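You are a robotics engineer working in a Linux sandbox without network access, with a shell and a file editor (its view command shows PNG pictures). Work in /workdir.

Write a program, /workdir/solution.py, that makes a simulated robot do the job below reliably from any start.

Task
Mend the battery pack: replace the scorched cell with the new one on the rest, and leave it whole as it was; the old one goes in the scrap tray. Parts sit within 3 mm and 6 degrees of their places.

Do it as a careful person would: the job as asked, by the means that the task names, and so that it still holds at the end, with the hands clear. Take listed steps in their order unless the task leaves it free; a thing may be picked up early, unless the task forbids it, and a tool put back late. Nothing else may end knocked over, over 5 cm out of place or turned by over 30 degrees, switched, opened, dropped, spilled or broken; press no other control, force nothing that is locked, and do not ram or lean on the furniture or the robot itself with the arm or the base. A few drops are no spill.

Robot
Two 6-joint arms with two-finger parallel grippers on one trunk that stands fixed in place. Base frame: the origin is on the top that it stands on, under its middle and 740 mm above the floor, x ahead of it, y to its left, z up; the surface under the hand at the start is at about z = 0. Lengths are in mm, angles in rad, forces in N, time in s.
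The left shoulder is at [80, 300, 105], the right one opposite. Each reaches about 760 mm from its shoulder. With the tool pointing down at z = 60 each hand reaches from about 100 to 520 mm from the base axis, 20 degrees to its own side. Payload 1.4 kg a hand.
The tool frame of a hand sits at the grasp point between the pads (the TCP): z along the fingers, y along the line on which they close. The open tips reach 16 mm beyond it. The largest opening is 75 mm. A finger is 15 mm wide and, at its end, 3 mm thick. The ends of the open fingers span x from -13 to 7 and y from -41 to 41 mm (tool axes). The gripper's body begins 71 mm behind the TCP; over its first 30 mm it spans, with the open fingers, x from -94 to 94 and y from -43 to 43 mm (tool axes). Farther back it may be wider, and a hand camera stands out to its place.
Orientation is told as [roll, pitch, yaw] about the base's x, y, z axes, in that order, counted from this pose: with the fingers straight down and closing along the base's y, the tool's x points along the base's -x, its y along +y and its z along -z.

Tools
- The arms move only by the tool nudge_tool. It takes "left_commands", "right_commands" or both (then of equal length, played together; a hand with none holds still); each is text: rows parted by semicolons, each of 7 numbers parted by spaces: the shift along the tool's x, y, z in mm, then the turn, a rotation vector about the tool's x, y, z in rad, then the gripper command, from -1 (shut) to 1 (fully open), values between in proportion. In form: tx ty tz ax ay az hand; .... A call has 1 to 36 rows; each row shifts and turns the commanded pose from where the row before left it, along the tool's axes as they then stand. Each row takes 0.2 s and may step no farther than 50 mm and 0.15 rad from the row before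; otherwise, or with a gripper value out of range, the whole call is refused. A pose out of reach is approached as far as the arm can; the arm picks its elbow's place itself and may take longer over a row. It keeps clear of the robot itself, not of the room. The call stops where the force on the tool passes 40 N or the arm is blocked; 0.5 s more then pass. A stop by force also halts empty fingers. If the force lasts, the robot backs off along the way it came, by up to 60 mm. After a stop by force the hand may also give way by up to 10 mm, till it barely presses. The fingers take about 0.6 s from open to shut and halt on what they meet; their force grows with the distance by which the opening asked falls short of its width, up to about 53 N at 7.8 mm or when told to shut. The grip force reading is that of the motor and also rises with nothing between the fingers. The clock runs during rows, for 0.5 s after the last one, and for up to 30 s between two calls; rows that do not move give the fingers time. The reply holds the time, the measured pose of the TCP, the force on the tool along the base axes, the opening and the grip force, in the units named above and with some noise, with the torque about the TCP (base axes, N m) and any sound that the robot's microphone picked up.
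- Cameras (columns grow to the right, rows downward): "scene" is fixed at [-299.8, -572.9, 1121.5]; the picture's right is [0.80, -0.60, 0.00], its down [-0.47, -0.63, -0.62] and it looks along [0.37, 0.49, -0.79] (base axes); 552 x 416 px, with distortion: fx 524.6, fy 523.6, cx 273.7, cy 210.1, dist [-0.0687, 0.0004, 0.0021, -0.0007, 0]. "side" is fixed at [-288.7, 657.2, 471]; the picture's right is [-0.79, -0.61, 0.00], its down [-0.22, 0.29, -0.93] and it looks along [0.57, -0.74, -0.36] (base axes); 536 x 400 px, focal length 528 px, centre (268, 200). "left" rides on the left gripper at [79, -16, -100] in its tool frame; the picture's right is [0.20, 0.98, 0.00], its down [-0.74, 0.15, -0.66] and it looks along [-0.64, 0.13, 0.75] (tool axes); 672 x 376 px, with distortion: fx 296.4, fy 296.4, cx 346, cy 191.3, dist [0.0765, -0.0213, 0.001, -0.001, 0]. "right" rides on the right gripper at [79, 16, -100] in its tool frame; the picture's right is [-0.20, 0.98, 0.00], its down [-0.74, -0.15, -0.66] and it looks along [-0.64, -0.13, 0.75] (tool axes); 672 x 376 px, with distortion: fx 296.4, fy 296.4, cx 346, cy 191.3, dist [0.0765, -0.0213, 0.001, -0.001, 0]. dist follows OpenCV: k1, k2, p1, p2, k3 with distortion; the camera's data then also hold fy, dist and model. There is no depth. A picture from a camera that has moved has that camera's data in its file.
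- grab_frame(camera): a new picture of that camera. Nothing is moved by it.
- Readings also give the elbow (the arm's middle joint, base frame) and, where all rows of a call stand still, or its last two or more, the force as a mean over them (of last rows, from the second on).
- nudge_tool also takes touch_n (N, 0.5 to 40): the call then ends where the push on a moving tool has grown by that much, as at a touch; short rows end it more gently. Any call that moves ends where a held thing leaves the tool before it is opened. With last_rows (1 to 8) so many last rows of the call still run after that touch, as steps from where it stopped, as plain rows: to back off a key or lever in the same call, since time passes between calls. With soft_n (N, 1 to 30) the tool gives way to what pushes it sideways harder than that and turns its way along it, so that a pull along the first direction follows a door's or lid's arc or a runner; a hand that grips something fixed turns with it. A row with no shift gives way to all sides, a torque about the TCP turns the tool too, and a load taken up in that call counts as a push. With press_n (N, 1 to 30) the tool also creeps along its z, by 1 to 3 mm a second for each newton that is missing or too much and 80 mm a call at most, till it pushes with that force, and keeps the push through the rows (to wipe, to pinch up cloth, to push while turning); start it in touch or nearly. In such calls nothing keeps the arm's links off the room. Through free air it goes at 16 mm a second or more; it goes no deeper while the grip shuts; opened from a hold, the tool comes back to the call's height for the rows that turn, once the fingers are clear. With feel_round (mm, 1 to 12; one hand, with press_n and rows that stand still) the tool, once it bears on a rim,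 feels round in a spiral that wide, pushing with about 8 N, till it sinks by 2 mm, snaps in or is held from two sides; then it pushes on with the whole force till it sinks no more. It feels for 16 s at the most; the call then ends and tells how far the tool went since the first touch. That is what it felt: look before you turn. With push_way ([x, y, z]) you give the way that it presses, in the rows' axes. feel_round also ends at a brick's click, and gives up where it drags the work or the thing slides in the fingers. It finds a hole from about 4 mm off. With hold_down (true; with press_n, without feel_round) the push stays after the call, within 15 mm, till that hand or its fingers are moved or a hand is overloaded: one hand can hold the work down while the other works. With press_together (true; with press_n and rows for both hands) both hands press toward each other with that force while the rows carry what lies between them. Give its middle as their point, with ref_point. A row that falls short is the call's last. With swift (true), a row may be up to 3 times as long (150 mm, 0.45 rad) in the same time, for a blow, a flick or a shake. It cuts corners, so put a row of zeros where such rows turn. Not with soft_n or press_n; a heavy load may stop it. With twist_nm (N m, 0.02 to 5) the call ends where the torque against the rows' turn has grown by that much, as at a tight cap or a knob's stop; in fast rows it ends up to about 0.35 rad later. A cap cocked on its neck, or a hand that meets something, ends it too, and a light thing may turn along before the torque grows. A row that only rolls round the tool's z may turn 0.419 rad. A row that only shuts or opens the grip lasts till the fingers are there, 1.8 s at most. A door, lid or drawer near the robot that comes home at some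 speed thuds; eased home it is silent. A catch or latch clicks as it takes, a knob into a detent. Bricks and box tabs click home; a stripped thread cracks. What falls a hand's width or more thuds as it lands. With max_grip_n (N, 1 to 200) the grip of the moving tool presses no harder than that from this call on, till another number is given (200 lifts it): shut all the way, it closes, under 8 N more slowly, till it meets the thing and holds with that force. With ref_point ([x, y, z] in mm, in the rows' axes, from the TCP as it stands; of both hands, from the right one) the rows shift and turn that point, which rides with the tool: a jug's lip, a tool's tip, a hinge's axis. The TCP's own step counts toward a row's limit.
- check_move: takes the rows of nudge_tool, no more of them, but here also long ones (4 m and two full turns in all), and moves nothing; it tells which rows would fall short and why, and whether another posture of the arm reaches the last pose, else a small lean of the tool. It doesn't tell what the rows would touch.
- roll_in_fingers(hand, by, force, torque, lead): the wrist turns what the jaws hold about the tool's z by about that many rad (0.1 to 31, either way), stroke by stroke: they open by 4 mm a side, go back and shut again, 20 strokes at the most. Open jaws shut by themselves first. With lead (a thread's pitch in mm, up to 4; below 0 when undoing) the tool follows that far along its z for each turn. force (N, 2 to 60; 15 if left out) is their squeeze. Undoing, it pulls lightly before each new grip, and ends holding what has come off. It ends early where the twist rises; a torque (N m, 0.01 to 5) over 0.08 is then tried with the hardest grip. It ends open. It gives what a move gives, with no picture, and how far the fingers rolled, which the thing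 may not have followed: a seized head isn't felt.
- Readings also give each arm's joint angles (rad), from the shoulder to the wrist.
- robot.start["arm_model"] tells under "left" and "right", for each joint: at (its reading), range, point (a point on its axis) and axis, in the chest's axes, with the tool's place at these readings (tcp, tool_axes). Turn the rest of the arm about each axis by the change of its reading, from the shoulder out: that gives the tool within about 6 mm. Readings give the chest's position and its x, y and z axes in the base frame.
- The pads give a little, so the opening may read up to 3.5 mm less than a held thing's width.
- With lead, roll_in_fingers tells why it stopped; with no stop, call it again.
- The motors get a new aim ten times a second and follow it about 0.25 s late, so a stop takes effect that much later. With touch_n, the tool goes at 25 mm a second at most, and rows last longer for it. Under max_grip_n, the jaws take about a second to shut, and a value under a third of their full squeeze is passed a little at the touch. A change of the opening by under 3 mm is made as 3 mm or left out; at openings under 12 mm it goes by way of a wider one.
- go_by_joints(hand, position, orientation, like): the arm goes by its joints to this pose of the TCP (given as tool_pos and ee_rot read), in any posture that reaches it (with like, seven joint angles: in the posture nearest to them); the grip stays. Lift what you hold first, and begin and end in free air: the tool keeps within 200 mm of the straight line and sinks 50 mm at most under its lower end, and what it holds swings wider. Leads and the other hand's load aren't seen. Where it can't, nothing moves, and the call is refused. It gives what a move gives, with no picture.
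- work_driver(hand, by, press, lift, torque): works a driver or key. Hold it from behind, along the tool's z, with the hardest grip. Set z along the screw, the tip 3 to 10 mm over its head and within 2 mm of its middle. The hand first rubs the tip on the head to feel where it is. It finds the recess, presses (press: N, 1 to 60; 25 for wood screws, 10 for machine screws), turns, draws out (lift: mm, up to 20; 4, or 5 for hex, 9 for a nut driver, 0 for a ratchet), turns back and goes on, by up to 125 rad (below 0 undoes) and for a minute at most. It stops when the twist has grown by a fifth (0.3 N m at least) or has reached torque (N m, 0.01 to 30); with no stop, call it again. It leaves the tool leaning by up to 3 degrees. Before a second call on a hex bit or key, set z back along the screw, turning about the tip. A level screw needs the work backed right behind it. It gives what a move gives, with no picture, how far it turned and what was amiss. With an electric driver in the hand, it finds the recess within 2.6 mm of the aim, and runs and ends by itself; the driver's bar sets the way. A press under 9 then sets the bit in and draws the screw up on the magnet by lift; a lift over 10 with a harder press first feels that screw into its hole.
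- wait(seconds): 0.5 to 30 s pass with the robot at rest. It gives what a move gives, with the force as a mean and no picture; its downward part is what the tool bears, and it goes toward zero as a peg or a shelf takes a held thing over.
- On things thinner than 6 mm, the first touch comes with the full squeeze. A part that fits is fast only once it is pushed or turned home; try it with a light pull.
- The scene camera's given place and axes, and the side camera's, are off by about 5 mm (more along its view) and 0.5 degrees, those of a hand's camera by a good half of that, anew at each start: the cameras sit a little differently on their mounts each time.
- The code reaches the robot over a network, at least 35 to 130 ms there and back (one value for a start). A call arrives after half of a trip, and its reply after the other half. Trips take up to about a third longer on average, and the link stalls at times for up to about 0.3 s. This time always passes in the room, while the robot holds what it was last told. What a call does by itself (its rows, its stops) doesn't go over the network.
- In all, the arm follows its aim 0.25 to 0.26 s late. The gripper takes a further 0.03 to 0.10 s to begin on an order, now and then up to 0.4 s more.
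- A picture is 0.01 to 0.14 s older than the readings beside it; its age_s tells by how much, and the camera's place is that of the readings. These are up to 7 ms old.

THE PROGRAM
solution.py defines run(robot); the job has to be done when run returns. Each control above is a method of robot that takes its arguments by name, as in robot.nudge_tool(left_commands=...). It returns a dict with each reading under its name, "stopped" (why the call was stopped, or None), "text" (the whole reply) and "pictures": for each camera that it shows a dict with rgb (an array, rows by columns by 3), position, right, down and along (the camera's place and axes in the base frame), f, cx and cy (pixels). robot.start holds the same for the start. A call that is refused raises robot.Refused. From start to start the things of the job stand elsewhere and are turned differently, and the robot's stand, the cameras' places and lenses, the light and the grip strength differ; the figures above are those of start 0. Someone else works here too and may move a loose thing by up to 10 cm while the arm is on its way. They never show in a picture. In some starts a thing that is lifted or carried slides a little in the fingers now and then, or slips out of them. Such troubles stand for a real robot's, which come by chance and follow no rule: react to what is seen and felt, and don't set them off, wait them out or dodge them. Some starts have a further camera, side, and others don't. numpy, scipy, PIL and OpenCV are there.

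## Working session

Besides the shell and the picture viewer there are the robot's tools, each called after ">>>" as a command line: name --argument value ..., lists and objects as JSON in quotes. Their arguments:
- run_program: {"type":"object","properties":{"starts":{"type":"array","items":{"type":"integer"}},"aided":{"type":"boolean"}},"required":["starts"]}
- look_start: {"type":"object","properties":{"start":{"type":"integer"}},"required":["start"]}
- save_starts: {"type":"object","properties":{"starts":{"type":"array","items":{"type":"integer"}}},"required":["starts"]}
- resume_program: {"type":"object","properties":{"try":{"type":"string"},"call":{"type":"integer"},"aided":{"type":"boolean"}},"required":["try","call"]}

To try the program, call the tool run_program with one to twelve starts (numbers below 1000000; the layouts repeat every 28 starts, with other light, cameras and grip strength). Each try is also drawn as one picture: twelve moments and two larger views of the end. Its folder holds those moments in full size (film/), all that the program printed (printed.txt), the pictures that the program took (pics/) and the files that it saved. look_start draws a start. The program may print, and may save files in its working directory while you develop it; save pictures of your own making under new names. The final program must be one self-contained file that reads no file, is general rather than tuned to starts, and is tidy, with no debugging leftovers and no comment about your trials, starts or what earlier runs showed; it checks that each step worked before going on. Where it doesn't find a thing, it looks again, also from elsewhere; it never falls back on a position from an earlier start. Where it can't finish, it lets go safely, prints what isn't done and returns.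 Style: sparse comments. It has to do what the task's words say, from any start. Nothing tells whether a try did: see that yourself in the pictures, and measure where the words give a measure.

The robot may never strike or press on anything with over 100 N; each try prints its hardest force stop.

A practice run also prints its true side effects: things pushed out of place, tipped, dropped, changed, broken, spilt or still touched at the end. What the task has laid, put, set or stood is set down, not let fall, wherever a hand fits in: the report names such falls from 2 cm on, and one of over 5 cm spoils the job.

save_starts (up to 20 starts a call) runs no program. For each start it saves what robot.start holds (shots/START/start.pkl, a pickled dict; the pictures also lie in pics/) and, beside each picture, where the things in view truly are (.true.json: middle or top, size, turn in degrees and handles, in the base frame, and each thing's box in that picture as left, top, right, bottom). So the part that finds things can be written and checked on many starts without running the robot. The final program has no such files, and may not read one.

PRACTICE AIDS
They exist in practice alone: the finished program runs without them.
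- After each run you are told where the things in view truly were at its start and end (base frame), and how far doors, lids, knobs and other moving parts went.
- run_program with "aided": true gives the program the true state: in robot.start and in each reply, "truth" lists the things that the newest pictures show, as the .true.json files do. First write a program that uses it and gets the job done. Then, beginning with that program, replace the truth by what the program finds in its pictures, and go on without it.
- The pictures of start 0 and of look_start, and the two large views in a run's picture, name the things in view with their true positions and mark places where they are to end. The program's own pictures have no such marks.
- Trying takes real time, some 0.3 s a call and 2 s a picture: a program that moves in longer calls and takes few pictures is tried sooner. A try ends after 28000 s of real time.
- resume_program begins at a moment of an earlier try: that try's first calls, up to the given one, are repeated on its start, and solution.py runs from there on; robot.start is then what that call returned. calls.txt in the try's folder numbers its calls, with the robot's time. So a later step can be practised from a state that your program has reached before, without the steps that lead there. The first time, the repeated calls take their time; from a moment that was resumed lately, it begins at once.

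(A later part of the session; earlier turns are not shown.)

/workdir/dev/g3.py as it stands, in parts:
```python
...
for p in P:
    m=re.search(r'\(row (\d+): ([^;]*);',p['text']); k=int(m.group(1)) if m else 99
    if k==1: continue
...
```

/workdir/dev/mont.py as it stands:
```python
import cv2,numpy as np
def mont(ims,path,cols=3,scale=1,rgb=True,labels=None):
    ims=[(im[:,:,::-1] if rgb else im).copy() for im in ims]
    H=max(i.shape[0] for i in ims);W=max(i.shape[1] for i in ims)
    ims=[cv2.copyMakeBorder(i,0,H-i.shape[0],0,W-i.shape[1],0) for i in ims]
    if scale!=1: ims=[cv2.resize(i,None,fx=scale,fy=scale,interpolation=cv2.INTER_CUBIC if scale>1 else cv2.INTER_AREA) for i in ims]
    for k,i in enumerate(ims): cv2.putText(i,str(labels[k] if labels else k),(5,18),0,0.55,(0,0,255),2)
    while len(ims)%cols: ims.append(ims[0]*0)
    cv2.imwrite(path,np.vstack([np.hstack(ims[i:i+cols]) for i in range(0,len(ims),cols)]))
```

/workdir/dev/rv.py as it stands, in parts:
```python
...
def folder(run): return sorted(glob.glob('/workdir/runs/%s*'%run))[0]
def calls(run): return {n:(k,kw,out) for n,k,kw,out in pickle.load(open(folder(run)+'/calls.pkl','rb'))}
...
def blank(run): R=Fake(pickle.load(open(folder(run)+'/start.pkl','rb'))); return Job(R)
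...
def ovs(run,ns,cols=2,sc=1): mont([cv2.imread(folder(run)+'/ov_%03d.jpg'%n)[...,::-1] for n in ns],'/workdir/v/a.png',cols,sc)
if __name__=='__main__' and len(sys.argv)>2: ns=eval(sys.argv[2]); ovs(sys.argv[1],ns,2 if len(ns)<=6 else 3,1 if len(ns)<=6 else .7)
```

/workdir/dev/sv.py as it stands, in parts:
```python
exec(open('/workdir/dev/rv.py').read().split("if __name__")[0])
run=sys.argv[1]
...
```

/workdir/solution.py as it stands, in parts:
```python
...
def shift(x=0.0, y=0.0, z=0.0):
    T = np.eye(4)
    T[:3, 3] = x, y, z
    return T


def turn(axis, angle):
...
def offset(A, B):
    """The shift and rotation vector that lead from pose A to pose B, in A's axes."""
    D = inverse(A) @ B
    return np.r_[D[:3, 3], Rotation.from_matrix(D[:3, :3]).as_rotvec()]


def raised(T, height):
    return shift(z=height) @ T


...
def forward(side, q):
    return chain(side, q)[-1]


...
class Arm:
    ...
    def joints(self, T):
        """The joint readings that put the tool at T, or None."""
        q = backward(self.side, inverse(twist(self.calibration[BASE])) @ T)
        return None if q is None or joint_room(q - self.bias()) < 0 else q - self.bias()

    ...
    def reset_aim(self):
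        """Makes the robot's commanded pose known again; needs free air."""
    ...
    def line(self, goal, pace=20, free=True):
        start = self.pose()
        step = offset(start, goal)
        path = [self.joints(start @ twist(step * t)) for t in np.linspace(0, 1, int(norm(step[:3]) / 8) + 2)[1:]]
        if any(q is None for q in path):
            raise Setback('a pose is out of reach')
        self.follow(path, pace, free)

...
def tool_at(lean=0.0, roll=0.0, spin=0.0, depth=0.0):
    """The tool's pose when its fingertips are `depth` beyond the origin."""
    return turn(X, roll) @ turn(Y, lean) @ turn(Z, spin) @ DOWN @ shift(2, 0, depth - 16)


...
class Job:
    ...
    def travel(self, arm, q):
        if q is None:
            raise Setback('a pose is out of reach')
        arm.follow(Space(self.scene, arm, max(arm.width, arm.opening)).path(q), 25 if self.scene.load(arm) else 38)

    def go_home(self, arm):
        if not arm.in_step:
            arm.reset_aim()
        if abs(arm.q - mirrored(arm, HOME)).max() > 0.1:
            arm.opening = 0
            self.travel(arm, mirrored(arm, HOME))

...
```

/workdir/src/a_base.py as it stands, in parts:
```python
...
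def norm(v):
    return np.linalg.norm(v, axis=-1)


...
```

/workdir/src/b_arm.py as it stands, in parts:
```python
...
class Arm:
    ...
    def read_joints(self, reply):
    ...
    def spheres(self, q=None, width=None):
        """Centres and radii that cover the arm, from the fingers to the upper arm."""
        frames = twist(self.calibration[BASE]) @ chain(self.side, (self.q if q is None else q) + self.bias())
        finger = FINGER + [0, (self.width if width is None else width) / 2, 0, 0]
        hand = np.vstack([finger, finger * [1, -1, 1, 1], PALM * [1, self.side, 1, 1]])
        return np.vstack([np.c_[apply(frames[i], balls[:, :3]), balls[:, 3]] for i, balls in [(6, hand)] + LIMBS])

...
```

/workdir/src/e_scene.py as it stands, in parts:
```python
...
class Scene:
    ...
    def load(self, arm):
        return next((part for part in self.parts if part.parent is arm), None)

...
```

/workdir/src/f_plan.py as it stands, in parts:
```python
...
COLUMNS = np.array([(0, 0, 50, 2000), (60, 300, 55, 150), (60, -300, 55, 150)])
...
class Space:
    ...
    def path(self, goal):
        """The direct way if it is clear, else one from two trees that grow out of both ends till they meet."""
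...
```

>>> run_program --starts '[0,2,3,4,5,6,8,9]' --aided true

```text
start 0: the program ran to its end; ended at 234 s after 133 calls; force stops 0; side effects: pack shell is still touched; pack lid is still touched; picture: runs/030_start0/film.png
truly, at the start (base frame, mm): battery shell middle [135.0, 2.0, 8.0], turned -81.0 degrees; cell middle [338.0, 193.0, 9.0], turned 94.0 degrees; battery lid middle [128.0, 0.0, 15.0], turned -81.0 degrees; lid clip middle [112.0, 103.0, 15.0], turned -81.0 degrees; lid clip middle [145.0, -102.0, 15.0], turned -81.0 degrees; scrap tray top [300.0, -164.0, 4.0], turned -54.0 degrees; rest middle [270.0, 260.0, 7.0], turned -90.0 degrees; scrap tray middle [300.0, -164.0, 14.0], turned -54.0 degrees; switch plate middle [350.0, 580.0, 16.0], turned -90.0 degrees; leaflet middle [517.0, 4.0, 133.0], turned -93.0 degrees; keycap board middle [265.0, 580.0, 7.0], turned -90.0 degrees; red keycap middle [173.0, 522.0, 12.0], turned -90.0 degrees; purple keycap middle [231.0, 580.0, 12.0], turned -90.0 degrees; blue keycap middle [173.0, 580.0, 12.0], turned -90.0 degrees; green keycap middle [231.0, 638.0, 12.0], turned -90.0 degrees; yellow keycap middle [173.0, 638.0, 12.0], turned -90.0 degrees
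truly, at the end (base frame, mm): battery shell middle [256.0, -286.0, 411.0], turned -172.0 degrees; cell middle [338.0, 193.0, 9.0], turned 94.0 degrees; battery lid middle [253.0, -280.0, 418.0], turned -172.0 degrees; lid clip middle [344.0, -268.0, 465.0], turned -172.0 degrees; lid clip middle [161.0, -292.0, 369.0], turned -172.0 degrees; scrap tray top [300.0, -164.0, 4.0], turned -54.0 degrees; scrap tray middle [300.0, -164.0, 14.0], turned -54.0 degrees; rest middle [270.0, 260.0, 7.0], turned -90.0 degrees
Trying again to take off a clip: the fingers did not get round the pack.
Trying again to take off a clip: the right hand was held up.
Trying again to take off a clip: the right hand was held up.
Trying again to take off a clip: the right hand was held up.
Trying again to take off a clip: the right hand was held up.
Trying again to take off a clip: the right hand was held up.
Trying again to take off a clip: the right hand was held up.
Trying again to take off a clip: the right hand was held up.
Not done: take off a clip.

start 2: the program ran to its end; ended at 635 s after 370 calls; force stops 0; side effects: pack clip1 is still touched; picture: runs/030_start2/film.png
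truly, at the start (base frame, mm): battery shell middle [368.0, -134.0, 8.0], turned -58.0 degrees; cell middle [323.0, 219.0, 9.0], turned 2.0 degrees; battery lid middle [362.0, -137.0, 15.0], turned -58.0 degrees; lid clip middle [308.0, -48.0, 15.0], turned -58.0 degrees; lid clip middle [417.0, -226.0, 15.0], turned -58.0 degrees; scrap tray top [391.0, -379.0, 4.0], turned -93.0 degrees; scrap tray middle [391.0, -379.0, 14.0], turned -93.0 degrees; switch plate middle [400.0, 430.0, 16.0], turned -90.0 degrees; orange keycap middle [281.0, 372.0, 12.0], turned -90.0 degrees; thumb nut middle [340.0, 430.0, 12.0], turned 0.0 degrees; keycap board middle [315.0, 430.0, 7.0], turned -90.0 degrees; purple keycap middle [281.0, 430.0, 12.0], turned -90.0 degrees; red keycap middle [223.0, 372.0, 12.0], turned -90.0 degrees; rest middle [320.0, 110.0, 7.0], turned -90.0 degrees; leaflet middle [592.0, -139.0, 133.0], turned -89.0 degrees; blue keycap middle [223.0, 430.0, 12.0], turned -90.0 degrees
truly, at the end (base frame, mm): battery shell middle [239.0, -8.0, 8.0], turned -89.0 degrees; cell middle [234.0, -43.0, 13.0], turned -89.0 degrees; battery lid middle [233.0, -8.0, 15.0], turned -89.0 degrees; lid clip middle [231.0, 96.0, 15.0], turned -89.0 degrees; lid clip middle [238.0, -290.0, 442.0], turned -171.0 degrees; scorched cell middle [393.0, -378.0, 13.0], turned -121.0 degrees; scrap tray top [391.0, -379.0, 4.0], turned -93.0 degrees; red keycap middle [223.0, 372.0, 12.0], turned -90.0 degrees; orange keycap middle [281.0, 372.0, 12.0], turned -90.0 degrees; blue keycap middle [223.0, 430.0, 12.0], turned -90.0 degrees; purple keycap middle [281.0, 430.0, 12.0], turned -90.0 degrees
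Trying again to take off a clip: the holding fingers slid off.
Trying again to put on the lid: the lid did not go on.
Trying again to put on a clip: the pack is not where it was.
Trying again to put on a clip: the pack is not where it was.
Trying again to put on a clip: the pack has moved.
Trying again to put on a clip: a clip did not snap home.
Trying again to put on a clip: a clip did not snap home.
Trying again to put on a clip: a clip did not snap home.
Not done: put on a clip.

start 3: the program ran to its end; ended at 536 s after 303 calls; force stops 0; side effects: none; picture: runs/030_start3/film.png
truly, at the start (base frame, mm): battery shell middle [251.0, -122.0, 8.0], turned -3.0 degrees; cell middle [179.0, 66.0, 9.0], turned -69.0 degrees; battery lid middle [250.0, -128.0, 15.0], turned -3.0 degrees; lid clip middle [146.0, -122.0, 15.0], turned -3.0 degrees; lid clip middle [354.0, -134.0, 15.0], turned -3.0 degrees; scrap tray top [494.0, -271.0, 4.0], turned -65.0 degrees; scrap tray middle [494.0, -271.0, 14.0], turned -65.0 degrees; leaflet middle [483.0, 53.0, 133.0], turned -44.0 degrees; rest middle [78.0, 92.0, 7.0], turned -45.0 degrees
truly, at the end (base frame, mm): battery shell middle [259.0, -167.0, 8.0], turned 91.0 degrees; cell middle [268.0, -271.0, 12.0], turned 91.0 degrees; cell middle [266.0, -202.0, 12.0], turned 91.0 degrees; cell middle [181.0, 67.0, 9.0], turned -68.0 degrees; cell middle [264.0, -64.0, 12.0], turned 91.0 degrees; battery lid middle [360.0, -200.0, 9.0], turned 93.0 degrees; lid clip middle [271.0, -406.0, 13.0], turned 91.0 degrees; lid clip middle [161.0, -71.0, 13.0], turned 91.0 degrees; scorched cell middle [493.0, -272.0, 13.0], turned -64.0 degrees; scrap tray top [494.0, -271.0, 4.0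], turned -65.0 degrees
Trying again to take off a clip: the fingers missed the pack.
Trying again to take off a clip: the left hand was held up.
Trying again to take off a clip: the holding fingers slid off.
Trying again to take off a clip: the holding fingers slid off.
Trying again to lay the scorched cell in the tray: the fingers did not get round the scorched cell.
Trying again to lay the scorched cell in the tray: the fingers did not get round the scorched cell.
Trying again to put in the new cell: the new cell has moved.
Trying again to put in the new cell: the new cell has moved.
Not done: put in the new cell.

start 4: the program ran to its end; ended at 250 s after 139 calls; force stops 0; side effects: pack lid is still touched; pack clip0 is still touched; picture: runs/030_start4/film.png
truly, at the start (base frame, mm): battery shell middle [304.0, -145.0, 8.0], turned -73.0 degrees; cell middle [433.0, 94.0, 9.0], turned 151.0 degrees; battery lid middle [298.0, -147.0, 15.0], turned -73.0 degrees; lid clip middle [267.0, -48.0, 15.0], turned -73.0 degrees; lid clip middle [329.0, -246.0, 15.0], turned -73.0 degrees; scrap tray top [333.0, -389.0, 4.0], turned 152.0 degrees; orange keycap middle [331.0, 322.0, 12.0], turned -90.0 degrees; thumb nut middle [390.0, 380.0, 12.0], turned 0.0 degrees; switch plate middle [450.0, 380.0, 16.0], turned -90.0 degrees; keycap board middle [365.0, 380.0, 7.0], turned -90.0 degrees; purple keycap middle [331.0, 380.0, 12.0], turned -90.0 degrees; scrap tray middle [333.0, -389.0, 14.0], turned 152.0 degrees; red keycap middle [273.0, 322.0, 12.0], turned -90.0 degrees; leaflet middle [586.0, -301.0, 133.0], turned -102.0 degrees; blue keycap middle [273.0, 380.0, 12.0], turned -90.0 degrees; green keycap middle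 [331.0, 438.0, 12.0], turned -90.0 degrees
truly, at the end (base frame, mm): battery shell middle [286.0, -11.0, 8.0], turned -90.0 degrees; cell middle [281.0, 93.0, 12.0], turned -90.0 degrees; cell middle [280.0, 24.0, 12.0], turned -90.0 degrees; cell middle [433.0, 94.0, 9.0], turned 151.0 degrees; cell middle [279.0, -114.0, 12.0], turned -90.0 degrees; battery lid middle [249.0, -280.0, 418.0], turned -177.0 degrees; lid clip middle [249.0, 287.0, 425.0], turned -3.0 degrees; lid clip middle [222.0, -250.0, 13.0], turned -90.0 degrees; scorched cell middle [280.0, -45.0, 12.0], turned -90.0 degrees; scrap tray top [335.0, -391.0, 4.0], turned 153.0 degrees; red keycap middle [273.0, 322.0, 12.0], turned -90.0 degrees; orange keycap middle [331.0, 322.0, 12.0], turned -90.0 degrees; blue keycap middle [273.0, 380.0, 12.0], turned -90.0 degrees; purple keycap middle [331.0, 380.0, 12.0], turned -90.0 degrees; scrap tray middle [335.0, -391.0, 14.0], turned 153.0 degrees; yellow keycap middle [273.0, 438.0, 12.0], turned -90.0 degrees
Trying again to take off a clip: the right hand was held up.
Trying again to put the clip aside: the right hand was held up.
Trying again to put the clip aside: the right hand was held up.
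Trying again to put the clip aside: the right hand was held up.
Trying again to put the clip aside: the right hand was held up.
Trying again to put the clip aside: the right hand was held up.
Trying again to put the clip aside: the right hand was held up.
Trying again to put the clip aside: the right hand was held up.
Not done: put the clip aside.

start 5: the program ran to its end; ended at 987 s after 581 calls; force stops 0; side effects: none; picture: runs/030_start5/film.png
truly, at the start (base frame, mm): battery shell middle [377.0, 227.0, 8.0], turned -178.0 degrees; cell middle [561.0, 416.0, 9.0], turned -73.0 degrees; battery lid middle [377.0, 233.0, 15.0], turned -178.0 degrees; lid clip middle [481.0, 236.0, 15.0], turned -178.0 degrees; lid clip middle [273.0, 230.0, 15.0], turned -178.0 degrees; scrap tray top [218.0, 37.0, 4.0], turned -98.0 degrees; rest middle [516.0, 346.0, 7.0], turned -135.0 degrees; leaflet middle [509.0, 11.0, 133.0], turned -133.0 degrees; scrap tray middle [218.0, 37.0, 14.0], turned -98.0 degrees; orange keycap middle [674.0, 559.0, 12.0], turned -135.0 degrees; red keycap middle [633.0, 600.0, 12.0], turned -135.0 degrees
truly, at the end (base frame, mm): battery shell middle [304.0, 224.0, 8.0], turned -179.0 degrees; cell middle [561.0, 416.0, 9.0], turned -73.0 degrees; battery lid middle [304.0, 231.0, 15.0], turned -179.0 degrees; lid clip middle [408.0, 232.0, 15.0], turned -179.0 degrees; lid clip middle [200.0, 228.0, 15.0], turned -179.0 degrees; scrap tray top [218.0, 37.0, 4.0], turned -98.0 degrees
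Trying again to bring the pack within reach of both hands: no grasp takes the pack to its place.
Trying again to bring the pack within reach of both hands: no grasp takes the pack to its place.
Trying again to bring the pack within reach of both hands: no grasp takes the pack to its place.
Trying again to bring the pack within reach of both hands: no grasp takes the pack to its place.
Trying again to bring the pack within reach of both hands: no grasp takes the pack to its place.
Trying again to bring the pack within reach of both hands: no grasp takes the pack to its place.
Trying again to bring the pack within reach of both hands: no grasp takes the pack to its place.
Trying again to bring the pack within reach of both hands: no grasp takes the pack to its place.
Not done: bring the pack within reach of both hands.

start 6: the program ran to its end; ended at 236 s after 104 calls; force stops 0; side effects: pack clip1 is still touched; picture: runs/030_start6/film.png
truly, at the start (base frame, mm): battery shell middle [250.0, -195.0, 8.0], turned -87.0 degrees; cell middle [236.0, 154.0, 9.0], turned -81.0 degrees; battery lid middle [243.0, -195.0, 15.0], turned -87.0 degrees; lid clip middle [237.0, -91.0, 15.0], turned -87.0 degrees; lid clip middle [249.0, -299.0, 15.0], turned -87.0 degrees; scrap tray top [369.0, -66.0, 4.0], turned 4.0 degrees; rest middle [320.0, 210.0, 7.0], turned -90.0 degrees; orange keycap middle [281.0, 472.0, 12.0], turned -90.0 degrees; scrap tray middle [369.0, -66.0, 14.0], turned 4.0 degrees; switch plate middle [400.0, 530.0, 16.0], turned -90.0 degrees; keycap board middle [315.0, 530.0, 7.0], turned -90.0 degrees; leaflet middle [591.0, -34.0, 133.0], turned -89.0 degrees
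truly, at the end (base frame, mm): battery shell middle [244.0, -95.0, 8.0], turned -90.0 degrees; cell middle [236.0, 154.0, 9.0], turned -81.0 degrees; battery lid middle [237.0, -96.0, 15.0], turned -90.0 degrees; lid clip middle [237.0, 9.0, 15.0], turned -90.0 degrees; lid clip middle [234.0, -282.0, 447.0], turned -177.0 degrees; scrap tray top [369.0, -66.0, 4.0], turned 4.0 degrees
Trying again to put the clip aside: something lies under the clip.
Trying again to put the clip aside: something lies under the clip.
Trying again to put the clip aside: something lies under the clip.
Trying again to put the clip aside: something lies under the clip.
Trying again to put the clip aside: something lies under the clip.
Trying again to put the clip aside: something lies under the clip.
Trying again to put the clip aside: something lies under the clip.
Trying again to put the clip aside: something lies under the clip.
Not done: put the clip aside.

start 8: the program ran to its end; ended at 357 s after 194 calls; force stops 0; side effects: pack lid is still touched; picture: runs/030_start8/film.png
truly, at the start (base frame, mm): battery shell middle [467.0, 37.0, 8.0], turned -89.0 degrees; cell middle [435.0, 239.0, 9.0], turned 60.0 degrees; battery lid middle [460.0, 37.0, 15.0], turned -89.0 degrees; lid clip middle [459.0, 141.0, 15.0], turned -89.0 degrees; lid clip middle [462.0, -67.0, 15.0], turned -89.0 degrees; scrap tray top [357.0, -220.0, 4.0], turned 33.0 degrees; scrap tray middle [357.0, -220.0, 14.0], turned 33.0 degrees; rest middle [370.0, 160.0, 7.0], turned -90.0 degrees; orange keycap middle [331.0, 422.0, 12.0], turned -90.0 degrees; red keycap middle [273.0, 422.0, 12.0], turned -90.0 degrees; thumb nut middle [390.0, 480.0, 12.0], turned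 0.0 degrees; switch plate middle [450.0, 480.0, 16.0], turned -90.0 degrees; keycap board middle [365.0, 480.0, 7.0], turned -90.0 degrees; purple keycap middle [331.0, 480.0, 12.0], turned -90.0 degrees; blue keycap middle [273.0, 480.0, 12.0], turned -90.0 degrees; green keycap middle [331.0, 538.0, 12.0], turned -90.0 degrees
truly, at the end (base frame, mm): battery shell middle [251.0, -290.0, 402.0], turned -179.0 degrees; cell middle [435.0, 239.0, 9.0], turned 60.0 degrees; battery lid middle [244.0, -284.0, 406.0], turned -179.0 degrees; lid clip middle [238.0, 113.0, 13.0], turned -87.0 degrees; lid clip middle [193.0, -285.0, 315.0], turned -179.0 degrees; scrap tray top [357.0, -220.0, 4.0], turned 33.0 degrees; scrap tray middle [357.0, -220.0, 14.0], turned 33.0 degrees; red keycap middle [273.0, 422.0, 12.0], turned -90.0 degrees
Trying again to take off a clip: the right hand was held up.
Trying again to take off a clip: a pose is out of reach.
Trying again to take off a clip: the right hand was held up.
Trying again to put the lid aside: something lies under the lid.
Trying again to put the lid aside: something lies under the lid.
Trying again to put the lid aside: something lies under the lid.
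Trying again to put the lid aside: something lies under the lid.
Trying again to put the lid aside: something lies under the lid.
Not done: put the lid aside.

start 9: the program ran to its end; ended at 383 s after 213 calls; force stops 7, the hardest at 73 N; side effects: pack lid is still touched; picture: runs/030_start9/film.png
truly, at the start (base frame, mm): battery shell middle [358.0, -49.0, 8.0], turned -47.0 degrees; cell middle [166.0, -139.0, 9.0], turned -74.0 degrees; battery lid middle [353.0, -54.0, 15.0], turned -47.0 degrees; lid clip middle [283.0, 23.0, 15.0], turned -47.0 degrees; lid clip middle [424.0, -130.0, 15.0], turned -47.0 degrees; scrap tray top [278.0, -229.0, 4.0], turned -83.0 degrees; scrap tray middle [278.0, -229.0, 14.0], turned -83.0 degrees; leaflet middle [499.0, 37.0, 133.0], turned -46.0 degrees; rest middle [78.0, 92.0, 7.0], turned -45.0 degrees; switch plate middle [-92.0, 375.0, 16.0], turned -45.0 degrees
truly, at the end (base frame, mm): battery shell middle [267.0, -286.0, 420.0], turned -173.0 degrees; cell middle [166.0, -139.0, 9.0], turned -74.0 degrees; battery lid middle [261.0, -280.0, 426.0], turned -173.0 degrees; lid clip middle [337.0, -271.0, 496.0], turned -173.0 degrees; lid clip middle [246.0, -71.0, 13.0], turned -112.0 degrees; scrap tray top [278.0, -229.0, 4.0], turned -83.0 degrees; scrap tray middle [278.0, -229.0, 14.0], turned -83.0 degrees
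Trying again to take off a clip: the clip sits too tight.
Trying again to take off a clip: the clip sits too tight.
Trying again to take off a clip: the fingers did not get round the clip.
Trying again to take off a clip: the holding fingers slid off.
Trying again to take off a clip: the holding fingers slid off.
Trying again to take off a clip: the holding fingers slid off.
Trying again to take off a clip: the holding fingers slid off.
Trying again to take off a clip: the holding fingers slid off.
Not done: take off a clip.
```

```bash
cd /workdir; cat > dev/n.sh <<'E'
#!/bin/bash
# n.sh RUNFOLDER FROM TO
awk -v a=$2 -v b=$3 '$1>=a && $1<=b' /workdir/runs/$1/notes.txt | grep -v " descend\| find \| STEP\| hover" | sed 's/  */ /g; s/\[ /[/g; s/ [0-9.]*s $//' | cut -c1-${4:-150}
E
chmod +x dev/n.sh; for s in 0 2 3 4 6 8 9; do echo "== $s"; grep -n "SETBACK\| ! " runs/030_start$s/notes.txt | grep -v "None pop\|None snap" | head -6 | cut -d: -f2 | cut -c1-150; done; dev/n.sh 030_start0 36 72
```

```text
== 0
 46 118.8 SETBACK the fingers did not get round the pack
 55 132.2   ! nudge_tool None None REACH
 55 132.2 SETBACK the right hand was held up
 57 134.7   ! nudge_tool None None REACH
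 57 134.7 SETBACK the right hand was held up
 66 146.6   ! nudge_tool None None REACH
== 2
 81 176.6 SETBACK the holding fingers slid off
228 437.3 SETBACK the lid did not go on
291 530.1 SETBACK the pack is not where it was
301 542.7 SETBACK the pack is not where it was
312 556.8 SETBACK the pack has moved
329 578.2 SETBACK a clip did not snap home
== 3
 49 125.5 SETBACK the fingers missed the pack
 97 205.0   ! nudge_tool stopped in row 6 (left hand)
 97 205.0 SETBACK the left hand was held up
109 221.3 SETBACK the holding fingers slid off
110 222.9   ! nudge_tool stopped in row 4 (left hand)
110 222.9 SETBACK the left hand was held up
== 4
 98 212.2   ! nudge_tool None None REACH
 98 212.2 SETBACK the right hand was held up
100 214.5   ! nudge_tool None None REACH
100 214.5 SETBACK the right hand was held up
103 215.9   ! nudge_tool None None REACH
103 215.9 SETBACK the right hand was held up
== 6
 66 166.9 SETBACK something lies under the clip
 71 175.2 SETBACK something lies under the clip
 76 183.6 SETBACK something lies under the clip
 82 192.7 SETBACK something lies under the clip
 87 201.4 SETBACK something lies under the clip
 92 209.4 SETBACK something lies under the clip
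== 8
 65 142.3   ! nudge_tool None None REACH
 65 142.3 SETBACK the right hand was held up
 66 143.1   ! nudge_tool None None REACH
 66 143.1 SETBACK the right hand was held up
 93 186.5 SETBACK a pose is out of reach
109 208.8   ! nudge_tool None None REACH
== 9
101 206.4 SETBACK the clip sits too tight
103 208.7   ! nudge_tool stopped in row 1 (right hand)
103 208.7 SETBACK the right hand was held up
131 256.1 SETBACK the clip sits too tight
133 258.6   ! nudge_tool stopped in row 1 (right hand)
133 258.6 SETBACK the right hand was held up
 37 101.2 look l pack OK [-0.6 -0.9 1.1] [-0.2 -0.2 -0. ] lid+clip 0.70; scra 0.88
 37 101.2 pull_out clip .
 38 106.8 hold_down right T(9,-0,27|-0,t32) 56
 38 106.8 close_on right pack T(9,-0,27|-0,t32) 56
 40 111.0 look r pack OK [-3.1 -6.3 3. ] [1.1 0.9 -0.1] lid+clip 0.71; scra 0.93
 42 113.6 look r pack OK [-1.2 0.5 0. ] [0.1 0.2 -0. ] lid+clip 0.87; scra 0.74
 42 113.6 settle True [0.2 -1. -0.2] [-0.4 0.3 0.2]
 46 118.8 settle False [-1. -3.7 1.3] [-0.1 0.6 0.3]
 46 118.8 SETBACK the fingers did not get round the pack
 46 118.8 recover
 47 121.0 pull_out clip .
 47 121.0 hold_down right T(33,-0,27|-0,t32) 56
 47 121.0 close_on right pack T(33,-0,27|-0,t32) 56
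 49 123.4 look r pack OK [1.6 -0. -0.3] [-0.1 -0.2 0.1] lid+clip+clip 0.73; scra 0.87
 51 126.1 look r pack OK [-1.5 -0.2 0.2] [-0. 0.3 0.2] lid+clip+clip 0.69; scra 0.83
 52 127.4 settle True [0. 0.6 0.6] [-0.1 -0.2 0.2]
 53 129.4 settle True [-0.6 -0.9 -2.3] [-0.2 0.3 0.4]
 54 131.0 grip r 0 33.2
 55 132.2 ! nudge_tool None None REACH
 55 132.2 SETBACK the right hand was held up
 55 132.2 recover
 56 133.7 grip r 47 47.2
 57 134.7 ! nudge_tool None None REACH
 57 134.7 SETBACK the right hand was held up
 58 135.5 pull_out clip .
 58 135.5 hold_down right T(32,-0,28|-0,t24) 56
 58 135.5 close_on right pack T(32,-0,28|-0,t24) 56
 60 138.0 look r pack OK [-0.3 2.6 0.5] [0.1 -0. -0.1] lid+clip+clip 0.76; scra 0.85
 62 140.5 look r pack OK [0.6 -0.5 -0. ] [-0.1 -0.1 0.2] lid+clip+clip 0.71; scra 0.95
 63 141.8 settle True [-0.5 0.6 -0.4] [-0.1 0.1 -0. ]
 64 143.6 settle True [-0.8 1.1 -1.2] [-0.4 -0.2 -0.2]
 65 145.2 grip r 0 33.2
 66 146.6 ! nudge_tool None None REACH
 66 146.6 SETBACK the right hand was held up
 66 146.6 recover
 67 148.1 grip r 47 47.2
 68 149.0 ! nudge_tool None None REACH
 68 149.0 SETBACK the right hand was held up
 69 149.8 pull_out clip .
 69 149.8 hold_down right T(21,-0,27|-0,t32) 56
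 69 149.8 close_on right pack T(21,-0,27|-0,t32) 56
 71 152.2 look r pack OK [-0.8 -0. 0. ] [0. 0. -0.2] lid+clip 0.77; scra 0.98
```

```bash
cd /workdir; cat >> dev/rv.py <<'E'
def extra(o): return [l[:330] for l in o['text'].split('\n') if not l.startswith(('left_','right_','chest','t:'))]
def replay(run):
    """aim (as the rows add up from the last known pose) and reading per call"""
    C=calls(run); J=blank(run)
    for n,(k,kw,o) in C.items():
        if k=='nudge_tool' or k=='go_by_joints': yield n,k,kw,o,J.arms[('right_commands' in kw) or kw.get('hand')=='right']
def truth_at(run,n,words=('cell','clip','batt','tray')):
    tr=pickle.load(gzip.open(folder(run)+'/look_%03d.pkl'%n,'rb'))[3] or []
    return [(t['name'],t['centre'],t.get('yaw'),t.get('tilt')) for t in tr if 'centre' in t and any(w in t['name'] for w in words)]
E
python3 - <<'E'
exec(open('/workdir/dev/rv.py').read().replace("__main__","x"))
for run,ns in (('030_start0',(43,44,45,46,55,57)),('030_start4',(97,98,100)),('030_start8',(64,65,66)),('030_start3',(97,110)),('030_start9',(103,))):
    for n,k,kw,o,a in replay(run):
        if n in ns: print(run[4:],n,a.name,a.read_joints(o),np.round(o[a.name+'_force']),extra(o))
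E
```

```text
start0 43 right [ 1.09 -0.29  0.94  0.39  0.26 -0.36] [-1. -4.  8.] ["right joints allow a turn about the tool's z of: [2.618, -1.745]"]
start0 44 right [ 1.1  -0.29  0.94  0.39  0.26 -0.37] [ 0. -6.  9.] ["right joints allow a turn about the tool's z of: [2.618, -1.745]"]
start0 45 right [ 1.09 -0.29  0.94  0.39  0.26 -0.37] [-3. -6.  8.] ["right joints allow a turn about the tool's z of: [2.618, -1.745]"]
start0 46 right [ 1.09 -0.29  0.94  0.39  0.26 -0.37] [-4. -6.  9.] ["right joints allow a turn about the tool's z of: [2.618, -1.745]"]
start0 55 right [ 1.04 -0.36  1.    0.41  0.29 -0.42] [ 1. -0. 15.] ["right hand out of reach, approached as far as the arm can: row 3 (row 3: the arm would meet the robot's body; short by 19.0 mm and 0.07 rad)", "right joints allow a turn about the tool's z of: [0.0, -1.396]"]
start0 57 right [ 1.04 -0.37  1.    0.44  0.31 -0.43] [-1.  6.  4.] ["right hand out of reach, approached as far as the arm can: row 2 (row 2: the arm would meet the robot's body; short by 6.0 mm and 0.0 rad)", "right joints allow a turn about the tool's z of: [0.0, -1.396]"]
start4 97 left [-0.53 -0.12  0.76  0.25 -0.75  0.93] [-1. -1. -3.] ["left joints allow a turn about the tool's z of: [1.047, -0.698]"]
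start4 98 right [ 0.88  0.22  0.41  0.56  0.27 -0.68] [-1. -1. 14.] ['right hand out of reach, approached as far as the arm can: row 5 (row 5: the arm would meet the other arm; short by 10.0 mm and 0.035 rad)', "right joints allow a turn about the tool's z of: [0.0, -1.396]"]
start4 100 right [ 0.89  0.22  0.41  0.57  0.28 -0.68] [-0.  0. 10.] ['right hand out of reach, approached as far as the arm can: row 1 (row 1: the arm would meet the other arm; short by 14.0 mm and 0.035 rad)', "right joints allow a turn about the tool's z of: [0.0, -1.396]"]
start8 64 right [ 0.64 -0.22  0.95  0.31  0.57 -0.83] [  1.  -0. -17.] ["right joints allow a turn about the tool's z of: [0.349, -1.222]"]
start8 65 right [ 0.64 -0.22  0.95  0.31  0.57 -0.83] [  1.  -1. -19.] ['right hand out of reach, approached as far as the arm can: row 2 (row 2: the arm would meet the other arm; short by 8.0 mm and 0.035 rad)', "right joints allow a turn about the tool's z of: [0.0, -1.047]"]
start8 66 right [ 0.64 -0.22  0.95  0.31  0.57 -0.83] [  1.  -1. -20.] ['right hand out of reach, approached as far as the arm can: row 1 (row 1: the arm would meet the other arm; short by 14.0 mm and 0.017 rad)', "right joints allow a turn about the tool's z of: [0.0, -1.047]"]
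start3 97 left [-1.1   0.94 -0.73  1.16 -0.19  0.42] [-0.  2.  3.] ["left joints allow a turn about the tool's z of: [1.571, -2.443]", 'stops so far: 1', 'stopped in row 6 (left hand): the arm was blocked (hand on something outside); the commanded pose is now the measured one']
start3 110 left [-1.09  0.87 -0.62  1.1  -0.16  0.43] [-1.  2.  5.] ["left joints allow a turn about the tool's z of: [1.571, -2.618]", 'stops so far: 2', 'stopped in row 4 (left hand): the arm was blocked (hand on something outside); the commanded pose is now the measured one']
start9 103 right [ 1.27  0.46  0.06  0.72 -0.03  0.1 ] [0. 0. 5.] ["right joints allow a turn about the tool's z of: [1.92, -2.269]", 'stops so far: 1, the hardest at 73 N', 'stopped in row 1 (right hand): the force on the tool passed its limit at 73 N (the readings are from after the stop); the commanded pose is now the measured one']
```

```bash
cd /workdir; for s in 0 2 3 4 6 8 9; do echo "== $s"; grep -A1 "None pop" runs/030_start$s/notes.txt | grep push | cut -c1-120;  done; dev/n.sh 030_start9 38 66; dev/n.sh 030_start9 82 104 | grep -v "look\|settle"
```

```text
== 0
== 2
 59 140.0   push l 22 [261.3  55.9  84.6] F [ 0. -1. -1.] other z 19.7 [-1. -0. 30.]
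104 213.9   push r 15 [239.3 -94.8  61.3] F [ 0.  0. -2.] other z 18.5 [ 0. -1. 27.]
== 3
 73 164.9   push l 19 [271.7 -93.5  72.5] F [ 0. -1. -2.] other z 19.3 [-0.  0. 28.]
149 276.6   push r 19 [ 256.  -261.7   65.3] F [ 0.  0. -3.] other z 17.9 [ 1. -0. 29.]
== 4
 57 143.5   push r 19 [290.2 -87.5  81.9] F [-0. -1. -2.] other z 18.3 [-0. -1. 31.]
 96 209.3   push l 19 [301.4  65.3  72.6] F [ 0. -0. -1.] other z 19.3 [-1.  0. 30.]
== 6
 56 147.5   push r 15 [ 257.  -185.8   57.3] F [-0. -0. -2.] other z 18.7 [-1.  1. 29.]
== 8
139 255.1   push l 15 [190.9 -38.7  51.8] F [ 1. -0. -2.] other z 21.8 [-2.  2. 32.]
== 9
 63 141.0   push r 19 [166.5  64.8  82.5] F [ 0.  1. -1.] other z 21.8 [ 1. -0. 29.]
 38 103.6 release left . T(188,111,0|68,t0) .
 40 106.3 grip l 47 47.4
 42 108.3 look l pack OK [1.7 -0.1 0.8] [0.2 -0.1 0.2] lid+clip 0.91; new 0.75
 42 108.3 pull_out clip .
 42 108.3 hold_down left T(11,-0,25|-0,t40) 56
 42 108.3 close_on left pack T(11,-0,25|-0,t40) 56
 44 112.5 look l pack OK [-0.6 1.7 -0.1] [0.5 0.3 -0.1] lid+clip+clip 0.91; scra 0.89
 46 115.3 look l pack OK [-1.3 -0.5 0. ] [-0. 0.2 -0.2] lid+clip+clip 0.85; scra 1.00
 47 116.8 settle True [0.1 0.8 -0.4] [-0. -0.1 -0. ]
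 49 119.9 settle True [-0.9 0.3 2.3] [0.7 -0.5 0.3]
 50 121.5 grip l 0 33.4
 51 123.4 push l -31 [187.4 123.6 22.1] F [1. -1. 29.] other z 427.7 [0. 1. 0.]
 51 123.4 close_on right clip T(-5,0,7|180,t24) 62.9
 53 127.4 look r pack OK [2. -4.3 1.8] [-0. 0.5 -0.4] lid+clip+clip 0.67
 55 130.1 look r pack OK [-0.6 0.2 0.5] [0.2 -0. -0.1] lid+clip+clip 0.63
 57 132.5 settle True [-0.3 -0. -0.3] [0.2 0.2 0. ]
 58 134.4 settle True [-0.3 0.3 0.6] [0.3 0.2 -0. ]
 59 136.0 grip r 0 40.0
 60 137.2 push r 7 [149.2 11.3 25. ] F [-1. -3. -7.] other z 21.8 [2. 1. 30.]
 61 138.5 push r 11 [150.2 11.5 25.6] F [-1. -3. -12.] other z 21.8 [1. -0. 30.]
 62 139.7 push r 15 [151.1 11.8 25.9] F [0. -1. -16.] other z 21.8 [0. -0. 31.]
 63 141.0 ! nudge_tool None pop 
 63 141.0 push r 19 [166.5 64.8 82.5] F [0. 1. -1.] other z 21.8 [1. -0. 29.]
 65 143.8 push l 0 [193.6 119.1 27.5] F [-0. 1. 7.] other z 84.6 [-1. -0. -3.]
 66 145.5 grip l 56 56.3
 84 177.6 grip r 0 33.2
 85 179.4 push r -31 [174. 77. 19.9] F [-1. -1. 29.] other z 420.7 [0. 2. 3.]
 85 179.4 close_on left clip T(6,-0,7|-0,t32) 62.9
 92 193.9 grip l 0 39.9
 93 195.1 push l 7 [231.8 211.2 21.6] F [0. 1. -6.] other z 19.7 [0. -1. 30.]
 94 196.4 push l 11 [232. 211.2 22.1] F [1. 0. -9.] other z 19.7 [-1. -2. 30.]
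 95 197.6 push l 15 [232.2 210.8 22.6] F [2. 1. -15.] other z 19.7 [0. -2. 30.]
 96 198.8 push l 19 [232.2 210.5 23. ] F [0. 1. -17.] other z 19.7 [-0. -1. 30.]
 97 200.1 push l 22 [232.8 210.4 23.3] F [-0. 1. -20.] other z 19.8 [-0. -1. 30.]
 98 201.3 push l 26 [233.1 210.2 23.8] F [0. 1. -22.] other z 19.8 [-1. -2. 30.]
 98 201.3 release left pack T(104,0,15|0,t0) .
100 204.2 grip l 54 53.9
101 206.4 SETBACK the clip sits too tight
101 206.4 recover
103 208.7 ! nudge_tool stopped in row 1 (right hand): the force on the tool passed its limit at 73 N (the readings are from after the stop); the comma
103 208.7 SETBACK the right hand was held up
104 209.5 pull_out clip .
```

```bash
cd /workdir; cat src/[a-g]_*.py > solution.py; cat >> solution.py <<'E'

import pickle, re
def run(robot):
    np.set_printoptions(precision=2, suppress=True, linewidth=200)
    J = Job(robot); L, R = J.arms; rng = np.random.default_rng(1); D = []
    J.go_home(R); J.go_home(L)
    def probe(a, q, tag):
        poses = [forward(a.side, p) for p in np.linspace(a.aim, q, 31)]
        text = '; '.join(' '.join('%.5f' % v for v in (*offset(p, r), -1)) for p, r in zip(poses, poses[1:]))
        try: o = robot.check_move(**{a.name + '_commands': text})
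        except robot.Refused as e: print('refused', e); return
        D.append(dict(tag=tag, side=a.side, start=a.aim, end=q, other=a.other.q, other_aim=a.other.aim, text=o['text']))
    def T(x, y, z, lean, spin=0, side=1): return shift(x, y, z) @ turn(Z, -side * np.pi / 2) @ tool_at(-lean if False else lean, 0, spin)
    def pose(a, x, y, z, lean, spin=0):
        for s in (1, -1):
            t = shift(x, y, z) @ turn(X, -a.side * lean) @ turn(Z, s * np.pi / 2 + spin) @ tool_at()
            if a.joints(t) is not None: return a.joints(t)
    J.travel(R, pose(R, 200, -60, 80, 0.3)); R.reset_aim()
    for i in range(70):
        q = pose(R, rng.uniform(-20, 200), rng.uniform(-300, 60), rng.uniform(-90, 60), rng.uniform(-.3, .7), rng.uniform(-.6, .6))
        if q is not None: probe(R, q, 'body')
    J.travel(R, pose(R, 250, -220, 80, 0.3)); R.reset_aim()
    for lean, spin, push in ((.45, 0, 0), (.45, -1.57, 0), (.45, 0, 28)):
        q = pose(L, 250, 20, 50, lean, spin)
        if q is None: q = pose(L, 250, 20, 50, lean, -spin)
        J.travel(L, q)
        if push: L.line(raised(L.pose(), -62), 6, free=False); L.push(-push)
        else: L.reset_aim()
        for i in range(50):
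            q = pose(R, rng.uniform(210, 290), rng.uniform(-20, 40), rng.uniform(20, 130), rng.uniform(.1, .9), rng.uniform(-.2, .2))
            if q is not None: probe(R, q, 'arm%g%g' % (spin, push))
    L.push(0)
    pickle.dump(D, open('d.pkl', 'wb')); print(D[0]['text'][:900]); print(D[-1]['text'][:900])
E

```

```text
(no output)
```

>>> run_program --starts '[16]' --aided true

```text
start 16: the program ran to its end; ended at 56 s after 233 calls; force stops 0; side effects: none; picture: runs/031_start16/film.png
truly, at the start (base frame, mm): battery shell middle [430.0, -180.0, 8.0], turned -113.0 degrees; cell middle [296.0, -38.0, 9.0], turned 8.0 degrees; battery lid middle [424.0, -178.0, 15.0], turned -113.0 degrees; lid clip middle [466.0, -82.0, 15.0], turned -113.0 degrees; lid clip middle [383.0, -273.0, 15.0], turned -113.0 degrees; scrap tray top [211.0, -339.0, 4.0], turned 111.0 degrees; orange keycap middle [331.0, 322.0, 12.0], turned -90.0 degrees; thumb nut middle [390.0, 380.0, 12.0], turned 0.0 degrees; switch plate middle [450.0, 380.0, 16.0], turned -90.0 degrees; keycap board middle [365.0, 380.0, 7.0], turned -90.0 degrees; purple keycap middle [331.0, 380.0, 12.0], turned -90.0 degrees; red keycap middle [273.0, 322.0, 12.0], turned -90.0 degrees; blue keycap middle [273.0, 380.0, 12.0], turned -90.0 degrees; green keycap middle [331.0, 438.0, 12.0], turned -90.0 degrees; yellow keycap middle [273.0, 438.0, 12.0], turned -90.0 degrees; scrap tray middle [211.0, -339.0, 14.0], turned 111.0 degrees
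truly, at the end (base frame, mm): battery shell middle [430.0, -180.0, 8.0], turned -113.0 degrees; cell middle [296.0, -38.0, 9.0], turned 8.0 degrees; battery lid middle [424.0, -178.0, 15.0], turned -113.0 degrees; lid clip middle [466.0, -82.0, 15.0], turned -113.0 degrees; lid clip middle [383.0, -273.0, 15.0], turned -113.0 degrees; scrap tray top [211.0, -339.0, 4.0], turned 111.0 degrees; rest middle [370.0, 60.0, 7.0], turned -90.0 degrees; scrap tray middle [211.0, -339.0, 14.0], turned 111.0 degrees; red keycap middle [273.0, 322.0, 12.0], turned -90.0 degrees; orange keycap middle [331.0, 322.0, 12.0], turned -90.0 degrees; blue keycap middle [273.0, 380.0, 12.0], turned -90.0 degrees; purple keycap middle [331.0, 380.0, 12.0], turned -90.0 degrees; keycap board middle [365.0, 380.0, 7.0], turned -90.0 degrees; thumb nut middle [390.0, 380.0, 12.0], turned 0.0 degrees; leaflet middle [636.0, -181.0, 133.0], turned -92.0 degrees; switch plate middle [450.0, 380.0, 16.0], turned -90.0 degrees
every row is in reach
every row is in reach
```

```bash
cd /workdir; cat > dev/cm.py <<'E'
exec(open('/workdir/dev/rv.py').read().replace("__main__","x"))
import re
D=pickle.load(open('/workdir/runs/031_start16/d.pkl','rb')); J=blank('029'); L,R=J.arms
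print([d['text'][:500] for d in D if 'short' in d['text']][0])
NAMES=['f%d'%i for i in range(7)]*2+['p%d'%i for i in range(8)]+['w4','w3']+['fa']*5+['ua']*3
def gap(a,b):
    g=norm(a[:,None,:3]-b[:,:3])-a[:,None,3]-b[:,3]; i,j=np.unravel_index(g.argmin(),g.shape); return g.min(),NAMES[i],NAMES[j]
res={}
for d in D:
    m=re.search(r'row (\d+)',d['text']); path=np.linspace(d['start'],d['end'],31)
    q=path[int(m[1])]*.5+path[int(m[1])-1]*.5 if m else d['end']; b=R.spheres(q,0)
    why=re.search(r'would meet ([\w\' ]+)|joint|far',d['text']); why=why[0][-9:] if why else ('ok' if not m else d['text'][:80])
    if d['tag']=='body':
        bb=b[:-3]; g=norm(bb[:,None,:2]-COLUMNS[:,:2])-COLUMNS[:,2]-bb[:,3:]; g=np.maximum(g,(bb[:,2]-bb[:,3])[:,None]-COLUMNS[:,3]); i,j=np.unravel_index(g.argmin(),g.shape)
        res.setdefault((d['tag'],why),[]).append('%.0f %s-%d z%.0f'%(g.min(),NAMES[i],j,bb[i,2]))
    else:
        g=gap(b,L.spheres(d['other'],0)); g2=gap(b,L.spheres(d['other_aim'],0))
        res.setdefault((d['tag'],why),[]).append('%.0f %s-%s'%g+('/%.0f'%g2[0] if d['tag'].endswith('28') else ''))
for k,v in res.items(): v=sorted(v,key=lambda s:float(s.split()[0])); print(k,len(v),', '.join(v[:10] if k[1]=='ok' else v[::max(1,len(v)//16)]))
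E
python3 dev/cm.py
```

```text
right hand would fall short: row 30 (row 30: the arm would meet the robot's body; short by 4.0 mm and 0.017 rad; no clear posture reaches the last pose from here; it does with the tool turned by [-0.227, 0.14, 0.035] rad about the base axes)
('body', 'ok') 25 -51 w3-0 z290, -35 w4-0 z219, -34 w4-0 z231, -31 w4-0 z186, -31 w3-0 z261, -25 w3-0 z272, -23 fa-0 z287, -11 w3-0 z246, -1 p1-0 z25, 3 p6-2 z160
('body', "ot's body") 42 -49 p3-0 z174, -44 w3-0 z280, -32 p6-0 z166, -24 w3-0 z234, -21 p1-0 z74, -12 p5-2 z153, -11 p6-2 z165, -9 p6-2 z148, -6 w4-0 z172, -5 p6-2 z165, -4 p6-2 z72, -3 p6-2 z141, -2 p6-2 z174, -1 p6-2 z76, 0 p6-2 z132, 3 p1-2 z90, 4 w4-0 z218, 6 p6-2 z139, 12 p1-2 z116, 19 p6-2 z106, 38 p6-2 z56
('arm00', 'other arm') 47 -49 p3-p2, -43 p3-p2, -38 f6-p2, -33 f6-p2, -29 p3-p2, -27 f6-p2, -25 f6-p2, -25 p2-p2, -25 p3-p2, -22 p3-p2, -20 f6-p2, -18 f6-p2, -17 f6-p3, -14 f6-p2, -14 f6-p2, -13 p2-w4, -11 f4-p2, -5 p3-w4, -4 p3-w4, -4 f6-p2, -3 p2-w4, -2 p3-w4, 4 p2-w4, 7 p3-w4
('arm00', 'ok') 3 -28 f6-p2, -25 f6-f6, -16 p2-f6
('arm-1.570', 'ok') 30 -40 p2-p1, -37 f6-p1, -20 f6-p1, -14 f0-f5, -14 f6-p1, -12 p2-p1, -9 w4-w3, -8 f0-f3, -3 p2-p1, -3 f6-p1
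('arm-1.570', 'other arm') 20 -23 w4-w3, -22 w4-w3, -17 w4-w3, -17 w4-w3, -16 p2-w4, -16 w4-w3, -15 w4-w3, -14 p2-w4, -12 p2-w4, -8 f4-p1, -7 w4-w3, -7 w4-w3, -1 p2-w4, 0 p2-w4, -0 f6-p1, 1 w4-w4, 1 p2-p3, 5 w4-w4, 8 p2-p3, 13 w4-w4
('arm028', 'other arm') 46 -54 f6-w4/-29, -41 f6-w4/-19, -38 f6-w4/-13, -36 p3-w4/-11, -36 f6-w4/-13, -31 f6-w4/-7, -28 f1-p3/-16, -28 f6-w4/3, -27 f6-w4/-17, -24 p2-w3/-23, -22 p2-w3/-18, -19 p3-w4/12, -18 p2-w4/12, -18 p2-w4/-14, -16 f6-w4/5, -13 f0-p2/9, -12 f6-p3/7, -11 p2-w4/16, -9 p3-w4/19, -6 f6-p2/13, -5 p2-w4/16, -3 p3-w4/18, -2 p3-w4/23
('arm028', 'ok') 4 -27 f2-p3/0, -17 f0-p3/-10, -11 f2-f6/13, -6 f4-p3/18
```

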